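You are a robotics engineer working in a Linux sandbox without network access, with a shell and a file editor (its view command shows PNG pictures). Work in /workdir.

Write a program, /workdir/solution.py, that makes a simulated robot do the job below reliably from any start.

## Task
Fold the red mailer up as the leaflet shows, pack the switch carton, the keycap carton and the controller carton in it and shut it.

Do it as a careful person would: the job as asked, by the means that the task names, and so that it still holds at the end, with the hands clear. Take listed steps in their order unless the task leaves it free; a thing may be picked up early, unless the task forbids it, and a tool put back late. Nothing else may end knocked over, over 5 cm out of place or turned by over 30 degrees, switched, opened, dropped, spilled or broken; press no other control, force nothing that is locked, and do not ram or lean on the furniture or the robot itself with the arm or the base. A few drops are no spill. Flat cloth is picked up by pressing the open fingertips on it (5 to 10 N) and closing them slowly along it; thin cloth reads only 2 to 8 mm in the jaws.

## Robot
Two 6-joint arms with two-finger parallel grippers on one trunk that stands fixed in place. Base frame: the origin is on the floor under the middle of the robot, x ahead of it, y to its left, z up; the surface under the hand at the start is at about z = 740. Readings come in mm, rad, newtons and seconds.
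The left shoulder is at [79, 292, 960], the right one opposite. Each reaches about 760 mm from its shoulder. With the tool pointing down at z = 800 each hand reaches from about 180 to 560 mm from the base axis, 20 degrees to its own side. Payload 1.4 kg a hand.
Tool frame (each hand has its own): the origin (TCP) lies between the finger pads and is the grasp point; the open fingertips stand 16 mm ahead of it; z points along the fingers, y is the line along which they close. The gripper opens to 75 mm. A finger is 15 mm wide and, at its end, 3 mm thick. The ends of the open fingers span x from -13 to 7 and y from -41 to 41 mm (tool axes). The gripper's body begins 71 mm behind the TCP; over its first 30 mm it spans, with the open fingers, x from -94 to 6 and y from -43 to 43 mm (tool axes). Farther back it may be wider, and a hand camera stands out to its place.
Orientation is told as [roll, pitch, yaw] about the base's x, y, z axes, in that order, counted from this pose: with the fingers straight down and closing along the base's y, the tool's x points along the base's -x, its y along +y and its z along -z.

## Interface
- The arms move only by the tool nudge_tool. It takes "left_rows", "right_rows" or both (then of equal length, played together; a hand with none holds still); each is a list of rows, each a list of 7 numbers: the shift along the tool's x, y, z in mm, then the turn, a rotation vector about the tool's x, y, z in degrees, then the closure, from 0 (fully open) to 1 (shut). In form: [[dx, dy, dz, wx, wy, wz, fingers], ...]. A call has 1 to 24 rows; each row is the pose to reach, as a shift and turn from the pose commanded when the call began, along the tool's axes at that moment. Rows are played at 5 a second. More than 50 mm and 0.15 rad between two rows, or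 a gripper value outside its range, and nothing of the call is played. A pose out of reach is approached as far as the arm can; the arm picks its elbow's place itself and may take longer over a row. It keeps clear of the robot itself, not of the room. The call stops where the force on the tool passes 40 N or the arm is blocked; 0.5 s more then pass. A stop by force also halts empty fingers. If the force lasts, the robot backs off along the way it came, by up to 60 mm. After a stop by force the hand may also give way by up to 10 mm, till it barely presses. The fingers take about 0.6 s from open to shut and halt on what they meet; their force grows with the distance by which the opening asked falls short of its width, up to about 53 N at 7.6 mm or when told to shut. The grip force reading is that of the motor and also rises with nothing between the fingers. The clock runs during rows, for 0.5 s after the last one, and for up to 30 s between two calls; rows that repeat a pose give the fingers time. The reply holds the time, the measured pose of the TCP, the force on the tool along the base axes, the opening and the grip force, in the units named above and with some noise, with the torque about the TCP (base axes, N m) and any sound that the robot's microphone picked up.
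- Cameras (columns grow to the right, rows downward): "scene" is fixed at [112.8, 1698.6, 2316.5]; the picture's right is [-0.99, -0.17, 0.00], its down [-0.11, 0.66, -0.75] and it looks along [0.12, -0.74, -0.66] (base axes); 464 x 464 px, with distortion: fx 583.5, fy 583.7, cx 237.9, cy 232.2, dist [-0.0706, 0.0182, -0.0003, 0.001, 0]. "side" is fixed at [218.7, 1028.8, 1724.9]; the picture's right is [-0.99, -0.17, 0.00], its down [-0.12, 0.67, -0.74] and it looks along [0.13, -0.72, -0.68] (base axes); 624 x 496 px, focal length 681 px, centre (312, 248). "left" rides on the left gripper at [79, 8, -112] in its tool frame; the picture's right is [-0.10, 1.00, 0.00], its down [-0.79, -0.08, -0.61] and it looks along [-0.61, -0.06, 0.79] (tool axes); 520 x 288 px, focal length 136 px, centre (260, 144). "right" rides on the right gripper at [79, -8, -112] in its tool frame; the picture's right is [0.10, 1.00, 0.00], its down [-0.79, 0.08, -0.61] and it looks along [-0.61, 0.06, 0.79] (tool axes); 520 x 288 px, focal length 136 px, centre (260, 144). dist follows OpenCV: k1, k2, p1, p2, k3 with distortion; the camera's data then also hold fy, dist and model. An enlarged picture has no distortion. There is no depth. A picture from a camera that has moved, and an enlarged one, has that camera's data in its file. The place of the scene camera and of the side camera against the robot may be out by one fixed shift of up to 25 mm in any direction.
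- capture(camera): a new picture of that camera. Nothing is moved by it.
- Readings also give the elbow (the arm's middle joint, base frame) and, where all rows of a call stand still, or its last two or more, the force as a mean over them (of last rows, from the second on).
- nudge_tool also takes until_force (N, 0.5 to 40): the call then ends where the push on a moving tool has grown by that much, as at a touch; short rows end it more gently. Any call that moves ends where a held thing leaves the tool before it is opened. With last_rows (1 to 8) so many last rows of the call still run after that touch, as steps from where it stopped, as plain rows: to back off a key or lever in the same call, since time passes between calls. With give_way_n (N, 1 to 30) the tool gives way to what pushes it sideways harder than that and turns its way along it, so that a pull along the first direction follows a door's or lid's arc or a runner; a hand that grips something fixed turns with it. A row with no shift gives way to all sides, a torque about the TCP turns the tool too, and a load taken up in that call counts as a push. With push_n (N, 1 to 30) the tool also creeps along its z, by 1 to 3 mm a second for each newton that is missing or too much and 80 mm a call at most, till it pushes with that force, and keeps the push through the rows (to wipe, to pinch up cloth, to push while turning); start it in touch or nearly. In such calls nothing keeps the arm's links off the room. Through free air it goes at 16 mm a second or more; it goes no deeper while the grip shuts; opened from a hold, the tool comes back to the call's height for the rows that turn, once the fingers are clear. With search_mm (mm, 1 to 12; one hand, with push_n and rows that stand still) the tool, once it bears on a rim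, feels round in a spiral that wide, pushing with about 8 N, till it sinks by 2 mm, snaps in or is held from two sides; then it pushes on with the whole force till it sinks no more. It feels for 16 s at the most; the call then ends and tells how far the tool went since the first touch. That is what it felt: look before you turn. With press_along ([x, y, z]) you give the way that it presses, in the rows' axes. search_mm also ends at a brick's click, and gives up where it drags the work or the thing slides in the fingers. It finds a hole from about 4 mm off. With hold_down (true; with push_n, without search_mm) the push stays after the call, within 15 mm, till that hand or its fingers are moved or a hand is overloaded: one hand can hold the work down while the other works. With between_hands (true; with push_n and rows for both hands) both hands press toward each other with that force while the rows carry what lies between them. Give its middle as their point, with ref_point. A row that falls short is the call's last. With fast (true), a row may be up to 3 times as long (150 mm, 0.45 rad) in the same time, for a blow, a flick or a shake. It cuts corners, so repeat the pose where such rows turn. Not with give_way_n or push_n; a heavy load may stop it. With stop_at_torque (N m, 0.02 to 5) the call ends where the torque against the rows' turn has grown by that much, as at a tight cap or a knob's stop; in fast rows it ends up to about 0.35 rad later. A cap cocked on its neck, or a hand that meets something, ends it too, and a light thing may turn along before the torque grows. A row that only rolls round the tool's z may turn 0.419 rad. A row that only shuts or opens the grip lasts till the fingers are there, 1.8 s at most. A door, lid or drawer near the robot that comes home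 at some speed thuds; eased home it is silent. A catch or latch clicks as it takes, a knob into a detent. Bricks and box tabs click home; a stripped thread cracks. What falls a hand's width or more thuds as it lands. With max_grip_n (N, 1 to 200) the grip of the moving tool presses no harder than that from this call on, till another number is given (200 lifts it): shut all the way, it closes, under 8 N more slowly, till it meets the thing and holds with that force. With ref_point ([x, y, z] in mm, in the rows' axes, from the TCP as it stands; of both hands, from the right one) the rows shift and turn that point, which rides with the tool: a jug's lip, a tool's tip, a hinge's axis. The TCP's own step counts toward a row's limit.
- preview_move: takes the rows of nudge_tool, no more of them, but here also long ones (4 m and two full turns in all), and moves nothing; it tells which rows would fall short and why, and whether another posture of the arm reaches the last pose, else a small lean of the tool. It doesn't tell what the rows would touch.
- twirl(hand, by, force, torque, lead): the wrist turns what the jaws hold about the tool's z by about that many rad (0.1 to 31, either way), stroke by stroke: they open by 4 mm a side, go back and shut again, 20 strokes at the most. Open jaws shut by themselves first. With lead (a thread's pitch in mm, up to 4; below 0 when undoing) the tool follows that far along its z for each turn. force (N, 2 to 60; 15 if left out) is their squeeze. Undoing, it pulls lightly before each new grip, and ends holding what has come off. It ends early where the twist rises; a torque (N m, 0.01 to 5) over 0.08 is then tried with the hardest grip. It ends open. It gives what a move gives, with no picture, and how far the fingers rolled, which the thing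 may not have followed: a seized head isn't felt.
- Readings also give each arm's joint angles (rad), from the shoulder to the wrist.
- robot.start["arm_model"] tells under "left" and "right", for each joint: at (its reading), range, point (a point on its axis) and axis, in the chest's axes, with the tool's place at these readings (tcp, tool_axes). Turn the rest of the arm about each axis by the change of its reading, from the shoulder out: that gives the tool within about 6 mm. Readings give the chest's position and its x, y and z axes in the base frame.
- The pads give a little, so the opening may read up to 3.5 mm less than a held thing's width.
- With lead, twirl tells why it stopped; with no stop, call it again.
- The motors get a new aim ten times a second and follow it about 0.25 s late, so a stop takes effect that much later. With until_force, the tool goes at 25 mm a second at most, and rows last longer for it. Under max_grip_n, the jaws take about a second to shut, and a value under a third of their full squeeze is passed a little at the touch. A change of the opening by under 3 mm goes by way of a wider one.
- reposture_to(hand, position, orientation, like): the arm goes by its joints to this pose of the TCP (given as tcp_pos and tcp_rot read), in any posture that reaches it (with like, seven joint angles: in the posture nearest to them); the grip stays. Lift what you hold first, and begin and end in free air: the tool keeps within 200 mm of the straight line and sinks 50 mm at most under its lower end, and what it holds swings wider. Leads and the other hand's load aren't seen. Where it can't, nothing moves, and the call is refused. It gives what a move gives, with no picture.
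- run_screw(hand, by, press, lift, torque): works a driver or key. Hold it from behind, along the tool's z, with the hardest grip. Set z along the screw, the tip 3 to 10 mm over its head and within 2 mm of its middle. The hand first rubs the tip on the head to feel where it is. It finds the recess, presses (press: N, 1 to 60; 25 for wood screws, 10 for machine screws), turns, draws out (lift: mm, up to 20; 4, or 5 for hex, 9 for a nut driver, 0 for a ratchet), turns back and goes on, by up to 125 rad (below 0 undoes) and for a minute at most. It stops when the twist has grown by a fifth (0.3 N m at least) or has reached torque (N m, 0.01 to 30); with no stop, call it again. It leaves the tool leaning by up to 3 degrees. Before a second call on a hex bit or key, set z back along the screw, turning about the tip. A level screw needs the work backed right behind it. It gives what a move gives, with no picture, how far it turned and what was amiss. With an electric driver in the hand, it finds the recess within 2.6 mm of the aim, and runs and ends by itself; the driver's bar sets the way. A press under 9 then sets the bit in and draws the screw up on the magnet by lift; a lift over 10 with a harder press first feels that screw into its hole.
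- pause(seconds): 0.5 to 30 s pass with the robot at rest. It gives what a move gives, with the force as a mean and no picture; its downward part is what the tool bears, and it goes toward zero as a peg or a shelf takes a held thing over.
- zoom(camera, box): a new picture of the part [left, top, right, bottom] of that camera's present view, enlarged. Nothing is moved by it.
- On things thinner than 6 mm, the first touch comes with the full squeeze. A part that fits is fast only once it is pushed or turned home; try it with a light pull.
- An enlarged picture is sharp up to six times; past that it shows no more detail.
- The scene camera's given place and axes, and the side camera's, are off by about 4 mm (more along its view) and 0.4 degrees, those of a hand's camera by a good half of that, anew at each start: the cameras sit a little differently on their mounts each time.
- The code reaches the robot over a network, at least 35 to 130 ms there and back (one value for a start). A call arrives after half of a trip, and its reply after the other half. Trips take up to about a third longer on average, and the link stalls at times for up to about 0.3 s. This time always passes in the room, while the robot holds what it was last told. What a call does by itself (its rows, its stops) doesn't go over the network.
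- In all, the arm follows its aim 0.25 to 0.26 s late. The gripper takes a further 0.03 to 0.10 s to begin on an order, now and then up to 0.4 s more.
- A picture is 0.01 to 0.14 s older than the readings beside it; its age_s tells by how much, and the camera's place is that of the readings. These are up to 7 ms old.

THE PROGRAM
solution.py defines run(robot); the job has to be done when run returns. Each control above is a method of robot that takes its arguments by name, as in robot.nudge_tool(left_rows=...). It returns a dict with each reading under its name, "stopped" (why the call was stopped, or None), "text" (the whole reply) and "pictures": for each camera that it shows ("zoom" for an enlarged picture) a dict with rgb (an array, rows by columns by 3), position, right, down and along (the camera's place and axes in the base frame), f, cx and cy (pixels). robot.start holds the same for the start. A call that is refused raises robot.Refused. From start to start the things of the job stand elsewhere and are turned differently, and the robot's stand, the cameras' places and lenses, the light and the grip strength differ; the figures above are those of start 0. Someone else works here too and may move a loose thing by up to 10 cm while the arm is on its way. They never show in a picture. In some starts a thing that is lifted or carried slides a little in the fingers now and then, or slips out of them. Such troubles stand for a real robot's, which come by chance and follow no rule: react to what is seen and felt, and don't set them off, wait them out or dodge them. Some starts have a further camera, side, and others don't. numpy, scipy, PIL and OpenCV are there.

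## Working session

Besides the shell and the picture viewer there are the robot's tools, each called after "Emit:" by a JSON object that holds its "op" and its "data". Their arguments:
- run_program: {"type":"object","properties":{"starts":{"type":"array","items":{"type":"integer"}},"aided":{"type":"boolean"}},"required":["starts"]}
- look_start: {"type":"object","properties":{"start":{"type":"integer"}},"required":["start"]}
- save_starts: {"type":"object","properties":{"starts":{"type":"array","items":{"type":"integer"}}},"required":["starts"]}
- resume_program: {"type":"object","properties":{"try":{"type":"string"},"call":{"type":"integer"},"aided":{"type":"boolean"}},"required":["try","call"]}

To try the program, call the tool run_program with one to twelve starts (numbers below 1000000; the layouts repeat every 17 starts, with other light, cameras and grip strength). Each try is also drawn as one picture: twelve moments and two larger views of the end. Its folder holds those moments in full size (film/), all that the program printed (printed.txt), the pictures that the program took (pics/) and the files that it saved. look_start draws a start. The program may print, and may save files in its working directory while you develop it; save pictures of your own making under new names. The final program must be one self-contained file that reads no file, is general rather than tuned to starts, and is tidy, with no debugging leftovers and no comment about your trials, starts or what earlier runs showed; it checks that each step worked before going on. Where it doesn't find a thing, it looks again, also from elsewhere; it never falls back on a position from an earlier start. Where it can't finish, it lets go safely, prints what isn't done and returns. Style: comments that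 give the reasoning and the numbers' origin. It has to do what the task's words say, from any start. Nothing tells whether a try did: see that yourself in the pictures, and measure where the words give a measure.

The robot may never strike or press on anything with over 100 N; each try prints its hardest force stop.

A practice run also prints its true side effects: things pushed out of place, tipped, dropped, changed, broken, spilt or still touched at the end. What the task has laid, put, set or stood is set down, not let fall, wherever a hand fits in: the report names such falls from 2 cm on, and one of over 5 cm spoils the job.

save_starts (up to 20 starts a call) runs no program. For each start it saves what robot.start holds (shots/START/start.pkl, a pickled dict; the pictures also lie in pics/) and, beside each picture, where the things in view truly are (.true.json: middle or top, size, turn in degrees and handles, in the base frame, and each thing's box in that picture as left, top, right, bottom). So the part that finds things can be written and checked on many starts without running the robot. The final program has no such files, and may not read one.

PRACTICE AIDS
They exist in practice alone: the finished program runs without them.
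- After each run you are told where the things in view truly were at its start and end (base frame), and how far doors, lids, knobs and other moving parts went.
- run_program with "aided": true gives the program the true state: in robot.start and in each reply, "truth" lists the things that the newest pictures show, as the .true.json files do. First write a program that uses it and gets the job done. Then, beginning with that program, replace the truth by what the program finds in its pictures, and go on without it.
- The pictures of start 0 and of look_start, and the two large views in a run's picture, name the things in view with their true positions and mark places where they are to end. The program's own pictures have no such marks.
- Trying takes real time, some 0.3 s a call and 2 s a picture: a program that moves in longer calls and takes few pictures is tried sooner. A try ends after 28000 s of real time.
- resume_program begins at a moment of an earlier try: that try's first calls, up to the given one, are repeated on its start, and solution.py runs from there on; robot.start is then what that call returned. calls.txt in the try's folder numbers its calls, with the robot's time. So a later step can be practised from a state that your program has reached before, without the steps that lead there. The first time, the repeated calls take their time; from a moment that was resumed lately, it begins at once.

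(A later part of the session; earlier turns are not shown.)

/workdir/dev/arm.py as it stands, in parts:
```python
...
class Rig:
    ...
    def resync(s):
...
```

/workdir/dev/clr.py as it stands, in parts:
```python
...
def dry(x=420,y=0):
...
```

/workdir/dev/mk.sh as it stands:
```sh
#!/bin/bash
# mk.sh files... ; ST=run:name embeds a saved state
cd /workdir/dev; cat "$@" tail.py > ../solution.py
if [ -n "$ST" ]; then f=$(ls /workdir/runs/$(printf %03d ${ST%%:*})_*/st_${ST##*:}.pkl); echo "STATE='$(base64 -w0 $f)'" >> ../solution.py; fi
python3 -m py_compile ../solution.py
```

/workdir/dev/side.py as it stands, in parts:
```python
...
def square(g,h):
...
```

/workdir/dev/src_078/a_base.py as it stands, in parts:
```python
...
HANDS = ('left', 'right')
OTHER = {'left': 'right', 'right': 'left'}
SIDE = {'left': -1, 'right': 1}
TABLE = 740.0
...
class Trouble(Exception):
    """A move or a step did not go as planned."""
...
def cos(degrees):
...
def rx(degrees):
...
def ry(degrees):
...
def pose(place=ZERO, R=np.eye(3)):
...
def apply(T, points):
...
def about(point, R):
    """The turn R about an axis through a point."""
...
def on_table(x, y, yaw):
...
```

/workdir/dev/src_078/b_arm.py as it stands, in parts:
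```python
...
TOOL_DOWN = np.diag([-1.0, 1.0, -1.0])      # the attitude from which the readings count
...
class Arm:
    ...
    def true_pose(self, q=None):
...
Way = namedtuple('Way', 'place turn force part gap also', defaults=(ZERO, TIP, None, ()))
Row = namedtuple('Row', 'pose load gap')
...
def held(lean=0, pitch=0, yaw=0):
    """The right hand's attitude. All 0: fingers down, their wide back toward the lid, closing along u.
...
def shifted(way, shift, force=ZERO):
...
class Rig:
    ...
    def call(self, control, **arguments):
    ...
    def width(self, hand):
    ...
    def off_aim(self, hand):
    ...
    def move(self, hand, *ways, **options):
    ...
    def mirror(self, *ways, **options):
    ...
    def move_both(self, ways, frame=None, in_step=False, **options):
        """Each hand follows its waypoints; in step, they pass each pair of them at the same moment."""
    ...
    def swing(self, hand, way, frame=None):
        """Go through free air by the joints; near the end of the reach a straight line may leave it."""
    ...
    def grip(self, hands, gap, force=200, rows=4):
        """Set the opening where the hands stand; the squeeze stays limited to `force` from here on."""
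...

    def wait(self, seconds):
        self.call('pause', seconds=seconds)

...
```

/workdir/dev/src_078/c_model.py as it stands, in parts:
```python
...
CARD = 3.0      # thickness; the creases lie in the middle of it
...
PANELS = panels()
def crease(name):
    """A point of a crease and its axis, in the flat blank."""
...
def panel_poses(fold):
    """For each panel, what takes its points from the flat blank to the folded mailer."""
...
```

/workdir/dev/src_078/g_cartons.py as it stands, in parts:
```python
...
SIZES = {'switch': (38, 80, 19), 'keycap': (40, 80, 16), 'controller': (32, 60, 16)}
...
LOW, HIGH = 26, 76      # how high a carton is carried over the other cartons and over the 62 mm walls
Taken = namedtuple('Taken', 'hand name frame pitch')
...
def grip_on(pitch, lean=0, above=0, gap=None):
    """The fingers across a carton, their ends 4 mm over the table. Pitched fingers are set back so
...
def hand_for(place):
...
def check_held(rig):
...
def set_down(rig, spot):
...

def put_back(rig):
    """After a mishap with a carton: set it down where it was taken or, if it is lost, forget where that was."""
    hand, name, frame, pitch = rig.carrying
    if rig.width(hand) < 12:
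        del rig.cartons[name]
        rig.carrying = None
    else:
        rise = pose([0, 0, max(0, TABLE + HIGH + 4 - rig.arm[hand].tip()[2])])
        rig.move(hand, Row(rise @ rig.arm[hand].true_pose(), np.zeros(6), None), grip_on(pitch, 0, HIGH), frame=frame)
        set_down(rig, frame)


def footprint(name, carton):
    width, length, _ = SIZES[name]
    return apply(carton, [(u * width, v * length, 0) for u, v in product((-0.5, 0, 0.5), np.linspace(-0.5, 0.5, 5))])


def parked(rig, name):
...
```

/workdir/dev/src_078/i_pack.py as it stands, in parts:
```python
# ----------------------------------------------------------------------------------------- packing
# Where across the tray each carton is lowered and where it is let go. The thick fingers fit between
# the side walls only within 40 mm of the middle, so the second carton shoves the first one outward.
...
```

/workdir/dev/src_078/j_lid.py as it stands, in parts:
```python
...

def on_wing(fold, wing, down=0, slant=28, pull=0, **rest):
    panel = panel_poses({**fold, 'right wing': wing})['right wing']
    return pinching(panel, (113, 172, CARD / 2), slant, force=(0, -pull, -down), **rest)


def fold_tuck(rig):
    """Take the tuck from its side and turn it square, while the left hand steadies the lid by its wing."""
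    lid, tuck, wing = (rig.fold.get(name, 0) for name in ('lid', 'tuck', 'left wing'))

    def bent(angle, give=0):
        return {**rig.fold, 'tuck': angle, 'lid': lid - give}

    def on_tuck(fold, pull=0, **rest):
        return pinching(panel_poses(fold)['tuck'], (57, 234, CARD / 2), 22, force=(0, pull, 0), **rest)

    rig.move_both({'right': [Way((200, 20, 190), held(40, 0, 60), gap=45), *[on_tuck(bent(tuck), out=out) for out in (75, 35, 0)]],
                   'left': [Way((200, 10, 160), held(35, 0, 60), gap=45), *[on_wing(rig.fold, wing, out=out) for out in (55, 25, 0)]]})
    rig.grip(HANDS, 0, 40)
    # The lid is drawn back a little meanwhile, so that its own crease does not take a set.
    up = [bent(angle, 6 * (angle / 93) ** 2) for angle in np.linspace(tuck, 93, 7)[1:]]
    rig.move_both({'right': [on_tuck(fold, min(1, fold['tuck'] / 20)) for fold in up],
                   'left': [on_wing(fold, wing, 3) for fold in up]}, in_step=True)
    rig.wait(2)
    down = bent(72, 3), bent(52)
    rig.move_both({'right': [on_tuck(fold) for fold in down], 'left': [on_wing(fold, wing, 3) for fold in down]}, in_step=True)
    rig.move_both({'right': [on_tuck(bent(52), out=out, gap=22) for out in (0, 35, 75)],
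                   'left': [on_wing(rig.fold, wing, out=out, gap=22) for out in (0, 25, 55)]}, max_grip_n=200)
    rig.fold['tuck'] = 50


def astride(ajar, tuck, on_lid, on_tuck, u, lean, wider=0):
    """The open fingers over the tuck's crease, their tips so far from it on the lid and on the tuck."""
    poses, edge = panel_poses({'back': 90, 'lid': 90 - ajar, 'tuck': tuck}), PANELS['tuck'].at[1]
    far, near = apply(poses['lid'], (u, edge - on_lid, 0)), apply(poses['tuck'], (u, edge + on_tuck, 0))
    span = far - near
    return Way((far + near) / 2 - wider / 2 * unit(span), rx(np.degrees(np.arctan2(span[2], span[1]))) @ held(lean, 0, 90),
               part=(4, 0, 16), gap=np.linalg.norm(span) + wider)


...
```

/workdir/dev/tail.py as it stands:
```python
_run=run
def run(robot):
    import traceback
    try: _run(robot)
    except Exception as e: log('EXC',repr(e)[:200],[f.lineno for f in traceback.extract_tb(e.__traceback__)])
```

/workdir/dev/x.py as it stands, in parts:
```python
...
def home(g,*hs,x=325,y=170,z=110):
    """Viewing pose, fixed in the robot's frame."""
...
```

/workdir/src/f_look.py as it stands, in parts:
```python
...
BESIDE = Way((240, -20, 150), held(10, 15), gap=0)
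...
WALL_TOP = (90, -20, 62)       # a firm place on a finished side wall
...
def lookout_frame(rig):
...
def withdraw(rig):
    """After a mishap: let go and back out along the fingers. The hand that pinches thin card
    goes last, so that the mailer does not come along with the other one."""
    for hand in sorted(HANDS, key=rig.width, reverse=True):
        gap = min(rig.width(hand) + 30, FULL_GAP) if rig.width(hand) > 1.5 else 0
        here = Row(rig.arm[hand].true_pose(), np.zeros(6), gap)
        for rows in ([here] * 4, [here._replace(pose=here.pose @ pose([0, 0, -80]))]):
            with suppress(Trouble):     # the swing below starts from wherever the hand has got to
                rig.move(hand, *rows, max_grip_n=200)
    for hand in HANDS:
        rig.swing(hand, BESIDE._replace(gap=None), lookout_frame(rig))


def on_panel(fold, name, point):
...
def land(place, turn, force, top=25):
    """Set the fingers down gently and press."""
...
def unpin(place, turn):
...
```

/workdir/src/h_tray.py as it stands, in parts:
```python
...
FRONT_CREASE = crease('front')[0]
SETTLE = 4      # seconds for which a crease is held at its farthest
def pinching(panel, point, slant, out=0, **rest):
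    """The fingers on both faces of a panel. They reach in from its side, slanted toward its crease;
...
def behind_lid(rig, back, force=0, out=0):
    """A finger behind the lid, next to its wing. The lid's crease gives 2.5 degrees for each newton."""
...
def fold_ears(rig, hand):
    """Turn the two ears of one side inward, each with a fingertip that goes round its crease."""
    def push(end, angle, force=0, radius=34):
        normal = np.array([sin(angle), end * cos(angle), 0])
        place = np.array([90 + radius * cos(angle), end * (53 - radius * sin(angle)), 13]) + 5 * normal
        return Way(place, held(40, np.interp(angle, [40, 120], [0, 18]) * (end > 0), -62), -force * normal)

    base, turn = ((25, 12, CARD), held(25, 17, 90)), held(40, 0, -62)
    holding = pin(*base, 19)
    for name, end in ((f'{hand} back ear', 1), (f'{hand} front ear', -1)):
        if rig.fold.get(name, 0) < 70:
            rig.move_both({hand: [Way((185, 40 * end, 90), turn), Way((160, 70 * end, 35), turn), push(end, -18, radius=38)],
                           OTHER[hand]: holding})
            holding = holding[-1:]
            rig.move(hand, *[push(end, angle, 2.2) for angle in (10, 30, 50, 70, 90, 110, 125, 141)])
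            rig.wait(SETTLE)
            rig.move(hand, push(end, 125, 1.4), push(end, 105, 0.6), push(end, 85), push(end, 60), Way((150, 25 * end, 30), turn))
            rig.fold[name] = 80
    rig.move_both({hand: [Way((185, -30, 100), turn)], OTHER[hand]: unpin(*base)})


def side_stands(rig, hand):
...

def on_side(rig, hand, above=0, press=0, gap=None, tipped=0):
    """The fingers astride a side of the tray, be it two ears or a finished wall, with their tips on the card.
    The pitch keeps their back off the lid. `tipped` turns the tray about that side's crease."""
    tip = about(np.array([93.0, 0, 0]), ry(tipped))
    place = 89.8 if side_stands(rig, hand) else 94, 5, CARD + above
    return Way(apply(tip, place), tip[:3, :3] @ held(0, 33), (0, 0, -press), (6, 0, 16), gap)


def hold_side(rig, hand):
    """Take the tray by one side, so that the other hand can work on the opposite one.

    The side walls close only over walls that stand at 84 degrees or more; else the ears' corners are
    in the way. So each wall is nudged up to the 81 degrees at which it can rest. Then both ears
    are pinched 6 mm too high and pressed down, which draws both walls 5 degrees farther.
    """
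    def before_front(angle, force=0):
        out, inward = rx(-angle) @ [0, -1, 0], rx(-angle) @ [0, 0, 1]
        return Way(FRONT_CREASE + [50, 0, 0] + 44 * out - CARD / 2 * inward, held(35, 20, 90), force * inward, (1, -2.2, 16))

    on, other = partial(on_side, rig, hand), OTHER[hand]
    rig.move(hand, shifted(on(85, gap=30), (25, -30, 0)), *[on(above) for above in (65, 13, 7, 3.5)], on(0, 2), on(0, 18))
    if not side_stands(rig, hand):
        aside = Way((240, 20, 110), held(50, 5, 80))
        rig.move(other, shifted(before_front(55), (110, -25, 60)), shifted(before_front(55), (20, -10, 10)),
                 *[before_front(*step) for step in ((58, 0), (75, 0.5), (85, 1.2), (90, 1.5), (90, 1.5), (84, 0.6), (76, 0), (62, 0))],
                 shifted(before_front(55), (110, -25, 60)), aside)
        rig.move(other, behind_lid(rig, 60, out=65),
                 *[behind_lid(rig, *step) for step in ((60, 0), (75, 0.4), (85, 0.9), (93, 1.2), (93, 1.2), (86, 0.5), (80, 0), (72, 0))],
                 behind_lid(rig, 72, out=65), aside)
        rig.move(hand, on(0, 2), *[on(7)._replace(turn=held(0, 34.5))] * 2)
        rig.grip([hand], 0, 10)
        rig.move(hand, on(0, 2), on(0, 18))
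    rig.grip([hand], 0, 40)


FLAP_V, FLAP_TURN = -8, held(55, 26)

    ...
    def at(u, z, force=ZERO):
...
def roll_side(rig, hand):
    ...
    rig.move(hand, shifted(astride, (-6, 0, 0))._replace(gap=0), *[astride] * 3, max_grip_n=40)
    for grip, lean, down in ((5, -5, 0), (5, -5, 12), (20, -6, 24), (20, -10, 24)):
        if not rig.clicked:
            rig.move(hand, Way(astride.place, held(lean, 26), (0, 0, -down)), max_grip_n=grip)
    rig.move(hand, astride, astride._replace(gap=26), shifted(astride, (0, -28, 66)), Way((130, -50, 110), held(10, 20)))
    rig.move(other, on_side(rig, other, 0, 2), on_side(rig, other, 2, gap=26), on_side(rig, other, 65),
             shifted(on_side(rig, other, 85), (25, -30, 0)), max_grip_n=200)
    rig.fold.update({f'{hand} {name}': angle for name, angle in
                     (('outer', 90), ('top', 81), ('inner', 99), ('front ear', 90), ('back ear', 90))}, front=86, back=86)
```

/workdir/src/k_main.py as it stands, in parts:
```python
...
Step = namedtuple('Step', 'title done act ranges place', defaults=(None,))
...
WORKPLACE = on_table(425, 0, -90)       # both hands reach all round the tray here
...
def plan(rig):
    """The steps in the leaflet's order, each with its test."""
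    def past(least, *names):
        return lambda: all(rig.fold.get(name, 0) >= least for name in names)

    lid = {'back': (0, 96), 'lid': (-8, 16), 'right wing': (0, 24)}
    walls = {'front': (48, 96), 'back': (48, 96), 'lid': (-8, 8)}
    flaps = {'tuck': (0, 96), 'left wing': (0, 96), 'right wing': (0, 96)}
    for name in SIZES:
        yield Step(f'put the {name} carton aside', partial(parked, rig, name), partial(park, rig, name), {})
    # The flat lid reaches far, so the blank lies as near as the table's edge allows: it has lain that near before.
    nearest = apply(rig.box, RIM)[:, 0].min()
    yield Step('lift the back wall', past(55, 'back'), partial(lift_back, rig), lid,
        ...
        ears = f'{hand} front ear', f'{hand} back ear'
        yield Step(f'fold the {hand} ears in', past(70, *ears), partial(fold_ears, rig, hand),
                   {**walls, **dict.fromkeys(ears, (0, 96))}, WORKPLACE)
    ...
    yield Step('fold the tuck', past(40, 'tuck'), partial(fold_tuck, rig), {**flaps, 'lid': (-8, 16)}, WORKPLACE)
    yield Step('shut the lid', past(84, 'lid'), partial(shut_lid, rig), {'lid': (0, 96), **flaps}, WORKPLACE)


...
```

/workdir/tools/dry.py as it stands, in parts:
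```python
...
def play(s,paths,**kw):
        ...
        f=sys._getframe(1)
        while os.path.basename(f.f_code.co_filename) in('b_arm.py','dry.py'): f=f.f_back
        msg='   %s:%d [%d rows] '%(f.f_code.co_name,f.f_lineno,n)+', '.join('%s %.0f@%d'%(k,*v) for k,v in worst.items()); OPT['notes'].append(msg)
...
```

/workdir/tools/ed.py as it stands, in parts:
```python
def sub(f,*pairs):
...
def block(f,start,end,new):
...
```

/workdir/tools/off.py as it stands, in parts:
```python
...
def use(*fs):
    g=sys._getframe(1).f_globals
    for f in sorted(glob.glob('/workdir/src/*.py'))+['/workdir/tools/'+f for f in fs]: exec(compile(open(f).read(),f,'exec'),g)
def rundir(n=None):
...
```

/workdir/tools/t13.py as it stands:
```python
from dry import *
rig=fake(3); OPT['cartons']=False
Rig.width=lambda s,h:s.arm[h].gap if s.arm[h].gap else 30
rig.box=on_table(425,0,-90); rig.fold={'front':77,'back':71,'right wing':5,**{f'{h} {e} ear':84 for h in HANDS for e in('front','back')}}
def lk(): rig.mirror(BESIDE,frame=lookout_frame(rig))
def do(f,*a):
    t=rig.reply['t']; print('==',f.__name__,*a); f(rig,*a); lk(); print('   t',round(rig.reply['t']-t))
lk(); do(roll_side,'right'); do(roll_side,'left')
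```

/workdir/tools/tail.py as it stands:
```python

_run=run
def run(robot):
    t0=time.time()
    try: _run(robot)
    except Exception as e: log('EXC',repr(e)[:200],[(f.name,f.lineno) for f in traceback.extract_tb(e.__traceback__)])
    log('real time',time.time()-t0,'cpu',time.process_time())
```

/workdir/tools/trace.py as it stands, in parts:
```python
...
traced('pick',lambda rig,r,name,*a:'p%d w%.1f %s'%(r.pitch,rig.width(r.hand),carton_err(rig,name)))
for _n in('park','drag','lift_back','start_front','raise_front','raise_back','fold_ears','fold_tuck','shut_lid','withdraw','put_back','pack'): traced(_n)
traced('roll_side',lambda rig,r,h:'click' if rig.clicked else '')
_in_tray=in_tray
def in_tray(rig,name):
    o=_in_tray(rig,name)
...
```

View /workdir/runs/080_start0/film/09_644s.png

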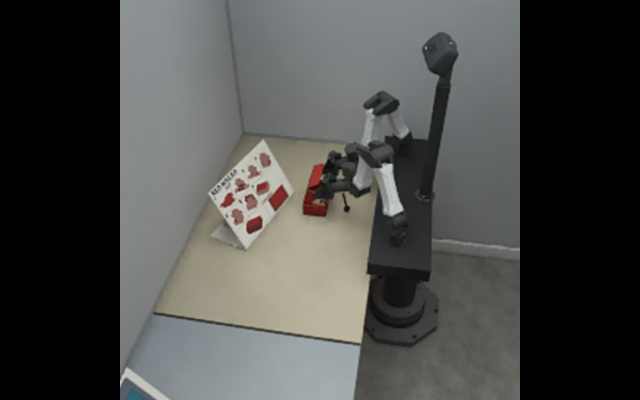

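```bash
cd /workdir; cat > /tmp/e4.py <<'EOF'
import sys; sys.path.insert(0,'/workdir/tools')
from ed import *
sub('b_arm.py','''    def wait(self, seconds):''','''    def resync(self, hand):
        """Rows count from the robot's own command, which a stop leaves some millimetres from the
        readings. A move to an absolute pose makes that command known again."""
        command = self.arm[hand].command
        self.call('reposture_to', hand=hand, position=command[:3, 3].tolist(), like=list(self.reply[hand + '_joint angles']),
                  orientation=Rotation.from_matrix(command[:3, :3] @ TOOL_DOWN).as_euler('xyz').tolist())

    def wait(self, seconds):''')
sub('f_look.py','''        rig.swing(hand, BESIDE._replace(gap=None), lookout_frame(rig))
''','''        rig.swing(hand, BESIDE._replace(gap=None), lookout_frame(rig))
        rig.resync(hand)
''')
block('h_tray.py','def on_side(','FLAP_V, FLAP_TURN','''def on_side(rig, hand, above=0, press=0, gap=None, tipped=0):
    """The fingers astride a side of the tray, be it two ears or a finished wall, with their tips on the card.
    The pitch keeps their back off the lid. `tipped` turns the tray about that side's crease."""
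    tip = about(np.array([93.0, 0, 0]), ry(tipped))
    place = 89.8 if side_stands(rig, hand) else 94, 13, CARD + above
    return Way(apply(tip, place), tip[:3, :3] @ held(0, 38), (0, 0, -press), (6, 0, 16), gap)


def hold_side(rig, hand):
    """Take the tray by one side, so that the other hand can work on the opposite one.

    A side wall closes only if front and back stand at 83 degrees or more; else the ears' corners are in
    its way. The front wall is nudged up to where it can rest. The back wall cannot rest that steeply,
    so it is held at 86 degrees while its ear is clamped; at 89 the lid's wing would catch the flap.
    """
    def before_front(angle, force=0):
        out, inward = rx(-angle) @ [0, -1, 0], rx(-angle) @ [0, 0, 1]
        return Way(FRONT_CREASE + [50, 0, 0] + 44 * out - CARD / 2 * inward, held(35, 20, 90), force * inward, (1, -2.2, 16))

    on, other = partial(on_side, rig, hand), OTHER[hand]
    rig.move(hand, shifted(on(85, gap=30), (25, -30, 0)), *[on(above) for above in (65, 13, 7, 3.5)], on(0, 2), on(0, 18))
    if side_stands(rig, hand):
        rig.grip([hand], 0, 40)
        return
    aside, in_front = Way((240, 20, 110), held(50, 5, 80)), shifted(before_front(55), (110, -25, 60))
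    rig.move(other, in_front, shifted(before_front(55), (20, -10, 10)),
             *[before_front(*step) for step in ((58, 0), (75, 0.5), (85, 1.2), (90, 1.5), (90, 1.5), (84, 0.6), (76, 0), (62, 0))],
             in_front, aside, behind_lid(rig, 60, out=65),
             *[behind_lid(rig, *step) for step in ((60, 0), (72, 0.3), (80, 0.5), (86, 0.6), (86, 0.6))])
    rig.grip([hand], 0, 40)
    rig.move(other, behind_lid(rig, 74), behind_lid(rig, 74, out=65), aside)


''')
sub('h_tray.py',"front=86, back=86)","front=84, back=86)")
block('i_pack.py','# Where across the tray','def in_tray','''# Where across the tray each carton goes. The thick fingers fit between the side walls only within
# 40 mm of the middle, or within 55 mm if they lean 12 degrees toward it. The last carton needs a gap
# of 48 mm for itself and the fingers; this leaves it 62, and 14 mm on each side for the wings.

BERTHS = {'switch': -51, 'keycap': 50, 'controller': -1}
PACKING_PITCH = 25      # keeps the fingers' back off the lid and their front off the front wall


def pack(rig, name):
    """Set a carton down in the tray, lengthwise, and clear of where the tuck and the wings will come."""
    hand = pick(rig, name, [PACKING_PITCH]).hand
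    berth = BERTHS[name] * SIDE[hand]
    lean = -12 * round(berth / 50)

    def over(u, above, v=5, lean=lean):
        return shifted(grip_on(PACKING_PITCH, lean, above), (u, v, 0))

    rig.move(hand, over(180, LOW, -20, 0))
    check_held(rig)
    rig.move(hand, over(150, HIGH, -20, 0), over(berth, HIGH, -10), over(berth, HIGH - 6), over(berth, HIGH - 6))
    check_held(rig)
    rig.move(hand, *[over(berth, above) for above in (50, 30, 15, 6, CARD, CARD)])
    if rig.off_aim(hand)[2] > 7:
        raise Trouble(f'the {name} carton caught on something')
    rig.grip([hand], rig.width(hand) + 7)
    del rig.cartons[name]
    rig.carrying = None
    rig.move(hand, over(berth, 30), over(berth, 70), over(berth, 85, -25), over(150, 95, -25, 0))


''')
block('g_cartons.py','def put_back','def footprint','''def put_back(rig):
    """After a mishap with a carton: set it down where it was taken or, if it is lost, forget where that was."""
    hand, name, frame, pitch = rig.carrying
    try:
        rig.grip([hand], 0, 20)     # a stop halts the fingers, so they may stand open round nothing
        check_held(rig)
        rise = pose([0, 0, max(0, TABLE + HIGH + 4 - rig.arm[hand].tip()[2])])
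        rig.move(hand, Row(rise @ rig.arm[hand].true_pose(), np.zeros(6), None), grip_on(pitch, 0, HIGH), frame=frame)
        rig.resync(hand)
        set_down(rig, frame)
    except Trouble as trouble:
        print(f'While putting the {name} carton back: {trouble}')
        del rig.cartons[name]
        rig.carrying = None


''')
sub('j_lid.py','''def on_wing(fold, wing, down=0, slant=28, pull=0, **rest):
    panel = panel_poses({**fold, 'right wing': wing})['right wing']
    return pinching(panel, (113, 172, CARD / 2), slant, force=(0, -pull, -down), **rest)
''','''BESIDE_WING = Way((200, 10, 160), held(35, 0, 60), gap=45)


def ajar_of(rig):
    return 180 - rig.fold['back'] - rig.fold.get('lid', 0)


def on_wing(fold, wing, down=0, **rest):
    panel = panel_poses({**fold, 'right wing': wing})['right wing']
    return pinching(panel, (113, 172, CARD / 2), 28, force=(0, 0, -down), **rest)
''',"'left': [Way((200, 10, 160), held(35, 0, 60), gap=45), *[on_wing","'left': [BESIDE_WING, *[on_wing")
block('j_lid.py','def astride(',None,'''def fold_wings(rig):
    """Take both wings by their tips and turn them square. A mere push would bend the lid instead."""
    wings = {hand: rig.fold.get(f'{hand} wing', 0) for hand in HANDS}
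    rig.move_both({hand: [BESIDE_WING, *[on_wing(rig.fold, wings[hand], out=out) for out in (55, 25, 0)]] for hand in HANDS})
    rig.grip(HANDS, 0, 35)
    rig.move_both({hand: [on_wing(rig.fold, angle, 2) for angle in (*np.linspace(wings[hand], 91, 6)[1:], 70, 50)]
                   for hand in HANDS}, in_step=True)
    rig.mirror(*[on_wing(rig.fold, 50, out=out, gap=22) for out in (0, 25, 55)], max_grip_n=200)
    rig.fold.update({'left wing': 49, 'right wing': 49})


def lead_wings_in(rig):
    """Press both wings inward with a fingertip each and draw the lid down between the two.

    The wings reach the side walls at 70 degrees. Each presses back with 4 N, which gives twice the
    friction that it takes to bend the lid. At 42 degrees they are deep enough to hold it there.
    """
    start, leaning = ajar_of(rig), rig.fold['back']

    def against(ajar, wing, force=0, down=0, off=0):
        back = np.interp(ajar, [75, 97], [90, leaning])
        panel = panel_poses({'back': back, 'lid': 180 - ajar - back, 'right wing': wing})['right wing']
        return Way(apply(panel, (106, 176, 0)) + [off, 0, off / 3], FLAP_TURN, force * panel[:3, 2] - [0, 0, down], (1, 2.2, 16), 0)

    def bending(wing):
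        return [*[against(start, wing, off=off) for off in (70, 25, 8)],
                *[against(*step) for step in np.linspace((start, wing, 0.5), (79, 98, 4), 5)]]

    rig.move_both({hand: bending(rig.fold[f'{hand} wing']) for hand in HANDS}, in_step=True)
    rig.mirror(*[against(*step) for step in np.linspace((75, 99, 4, 0.8), (42, 104, 4, 1.3), 7)])
    rig.mirror(against(42, 94, 2.5, 0.6), against(42, 88), against(42, 88, off=25), against(42, 88, off=70))
    rig.fold.update({'back': 90, 'lid': 46, 'left wing': 88, 'right wing': 88})


def squeezing(ajar, tuck, moment, above=0):
    """The open fingers astride the tuck's crease. Closing them folds the tuck under the lid; together
    they put `moment` on the lid's own crease."""
    on_tuck, on_lid = np.interp(tuck, [55, 118], [40, 33]), np.interp(tuck, [50, 110], [25, 31])
    poses, edge = panel_poses({'back': 90, 'lid': 90 - ajar, 'tuck': tuck}), PANELS['tuck'].at[1]
    far, near = apply(poses['lid'], (5, edge - on_lid, 0)), apply(poses['tuck'], (5, edge + on_tuck, 0))
    span, depth = far - near, edge - PANELS['lid'].at[1]
    tuck_force = 163 * np.clip((tuck - 52) / 41, 0, 1) / on_tuck
    lid_force = max(0, moment - tuck_force * (on_tuck + depth * cos(tuck))) / (depth - on_lid)
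    turn = rx(np.degrees(np.arctan2(span[2], span[1]))) @ held(np.interp(tuck / 2 - ajar, [-30, 10], [58, 40]), 0, 90)
    return Way((far + near) / 2 + [0, 0, above], turn, -tuck_force * rx(tuck - ajar)[:, 2] - lid_force * rx(-ajar)[:, 2],
               (4, 0, 16), np.linalg.norm(span))


def on_lid(ajar, pitch, gap, force, above=0):
    """The far finger alone on the lid."""
    return Way(on_panel({'back': 90, 'lid': 90 - ajar}, 'lid', (5, 178.6, 0)) + [0, 0, above], rx(pitch) @ held(40, 0, 90),
               rx(-ajar) @ [0, 0, -force], (4, -gap / 2, 16), gap)


def shut_lid(rig):
    """Fold the tuck under, lower it behind the front wall and press the lid home."""
    start, tuck, wall = ajar_of(rig), rig.fold['tuck'], (WALL_TOP, held(22, 12))
    rig.move_both({'left': [shifted(squeezing(start, tuck, 0), (110, -20, 60)), squeezing(start, tuck, 0, 35)],
                   'right': [Way((140, -25, 115), wall[1]), *land(*wall, 20)]})
    rig.move('left', squeezing(start, tuck, 0, 10), squeezing(start, tuck, 60, 2),
             *[squeezing(*step, 170) for step in np.linspace((start, tuck, ), (42, 114), 6)[1:]])
    # From 100 degrees on, the tuck's edge passes inside the front wall; it does so with the lid at 29.
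    rig.move('left', *[squeezing(*step, 260) for step in ((38, 114), (34, 114), (30, 114), (26, 114), (22, 112))])
    rig.move('left', *[on_lid(*step) for step in ((21, 20, 48, 4), (19, 5, 60, 5), (10, 3, 60, 7), (0, 0, 60, 8), (-2, 0, 60, 9))])
    rig.wait(SETTLE)
    rig.move('left', *[on_lid(0, 0, 60, 0, above) for above in (0, 15, 50)])
    rig.move('right', *unpin(*wall))
    rig.fold.update(back=90, lid=90, tuck=88)


''')
sub('k_main.py','''    yield Step('shut the lid', past(84, 'lid'), partial(shut_lid, rig), {'lid': (0, 96), **flaps}, WORKPLACE)
''','''    wings = 'left wing', 'right wing'
    yield Step('fold the wings', past(36, *wings), partial(fold_wings, rig), flaps, WORKPLACE)
    yield Step('lead the wings in', lambda: past(78, *wings)() and ajar_of(rig) < 58, partial(lead_wings_in, rig),
               {'lid': (0, 96), **flaps}, WORKPLACE)
    yield Step('shut the lid', lambda: past(78, 'tuck', *wings)() and ajar_of(rig) < 7, partial(shut_lid, rig),
               {'lid': (0, 96), **flaps}, WORKPLACE)
''',"past(70, *ears)","past(74, *ears)")
sub('h_tray.py',"if rig.fold.get(name, 0) < 70:","if rig.fold.get(name, 0) < 74:")
sub('/workdir/tools/trace.py',"'fold_tuck',","'fold_tuck','fold_wings','lead_wings_in',")
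sub('/workdir/tools/t13.py',"lk(); do(roll_side,'right'); do(roll_side,'left')","""lk(); do(roll_side,'right'); do(roll_side,'left')
def pick(rig,name,p):
    h=hand_for(rig.cartons[name]); rig.swing(h,grip_on(25,0,60,75),rig.cartons[name]); rig.move(h,grip_on(25,0,0,SIZES[name][0]),grip_on(25,0,LOW),frame=rig.cartons[name]); rig.carrying=Taken(h,name,rig.cartons[name],25); return rig.carrying
import dry; dry.pick=pick; rig.fold['back']=86
for s in(1,-1):
  rig.cartons={'switch':on_table(480,375*s,-90),'keycap':on_table(480,-375*s,-90),'controller':on_table(370,-375*s,-90)}
  for k in BERTHS: do(pack,k)
do(fold_tuck); do(fold_wings); do(lead_wings_in); do(shut_lid)""")
EOF
python3 /tmp/e4.py; cd tools; python3 t13.py | sed 's/, [lr].fin-[lr][fb]e -\?[0-9]*@[0-9]*//g' | grep -v "\] [lr].fin-[lr][fb]e -\?[0-9]*@[0-9]*$" | cut -c1-200
```

```text
== roll_side right
   hold_side:181 [44 rows] r.fin-front -1@19, r.fin-rw -1@40
   hold_side:186 [7 rows] r.fin-rw -1@0
   roll_side:237 [1 rows] r.fin-rfe -1@0, hands 9@0
   t 45
== roll_side left
   hold_side:178 [4 rows] r.fin-ro 1@0, r.fin-rt -1@0, r.fin-ri 1@0
   raise_flap:204 [11 rows] r.fin-ro -1@1, r.fin-rt -1@0, r.fin-ri -1@3
   raise_flap:207 [4 rows] r.fin-ro -1@0, r.fin-rt -1@3, r.fin-ri -1@0
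   roll_side:237 [1 rows] l.fin-lfe -1@0, hands 11@0
   roll_side:239 [11 rows] r.fin-ro -0@4, r.fin-rt -1@3, r.fin-ri -1@4
   t 32
== pack switch
   t 15
== pack keycap
   t 15
== pack controller
   t 16
== pack switch
   t 16
== pack keycap
   t 16
== pack controller
   t 16
== fold_tuck
   fold_tuck:29 [4 rows] l.fin-lw -2@0, r.fin-tuck -2@0
   fold_tuck:32 [18 rows] r.fin-tuck -1@1, l.fin-lw -1@12, r.j4 1@17
   fold_tuck:36 [7 rows] l.fin-lw -2@4
   t 21
== fold_wings
   fold_wings:46 [4 rows] l.fin-lw -2@0, r.fin-rw -2@0
   fold_wings:47 [24 rows] l.fin-lw -1@1, r.fin-rw -1@1
   t 15
== lead_wings_in
   lead_wings_in:70 [16 rows] l.fin-lw -1@14, r.fin-rw -1@14
   lead_wings_in:71 [7 rows] l.fin-lw 0@0, r.fin-rw 0@0
   t 10
== shut_lid
   shut_lid:101 [11 rows] l.fin-tuck -1@9
   shut_lid:104 [5 rows] l.fin-lid -1@1, l.fin-tuck -1@1, l.rail-tuck 2@4
   shut_lid:105 [10 rows] l.fin-lid -1@6, l.fin-tuck -1@0, l.rail-tuck -1@9, l.rail-lid -1@8
   shut_lid:107 [4 rows] l.fin-lid -1@0, l.fin-tuck 2@0, l.rail-lid -1@1, l.rail-tuck -1@1
   t 23
```

```bash
cd /workdir; ls; wc -l src/*; cat tools/mk.sh; ls runs 2>/dev/null | tail -5; ls
```

```text
__pycache__
dev
ortho0.py
pics
runs
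shots
solution.py
src
start0
tools
  111 src/a_base.py
  275 src/b_arm.py
   79 src/c_model.py
  166 src/d_see.py
  101 src/e_cal.py
  140 src/f_look.py
  177 src/g_cartons.py
  244 src/h_tray.py
   47 src/i_pack.py
  111 src/j_lid.py
   96 src/k_main.py
 1547 total
#!/bin/bash
# mk.sh [experiment.py [run:state ...]] ; no argument: the final program
cd /workdir
if [ -z "$1" ]; then cat src/*.py > solution.py; else
cat src/*.py tools/hooks.py tools/trace.py tools/$1 tools/tail.py > solution.py; shift
if [ -n "$1" ]; then s=""; for a in "$@"; do s="$s $(base64 -w0 runs/${a%%:*}/st_${a##*:}.pkl)"; done; echo "STATE='$s'" >> solution.py; fi; fi
python3 -m py_compile solution.py
080_start1
080_start15
080_start2
080_start7
080_start9
__pycache__
dev
ortho0.py
pics
runs
shots
solution.py
src
start0
tools
```

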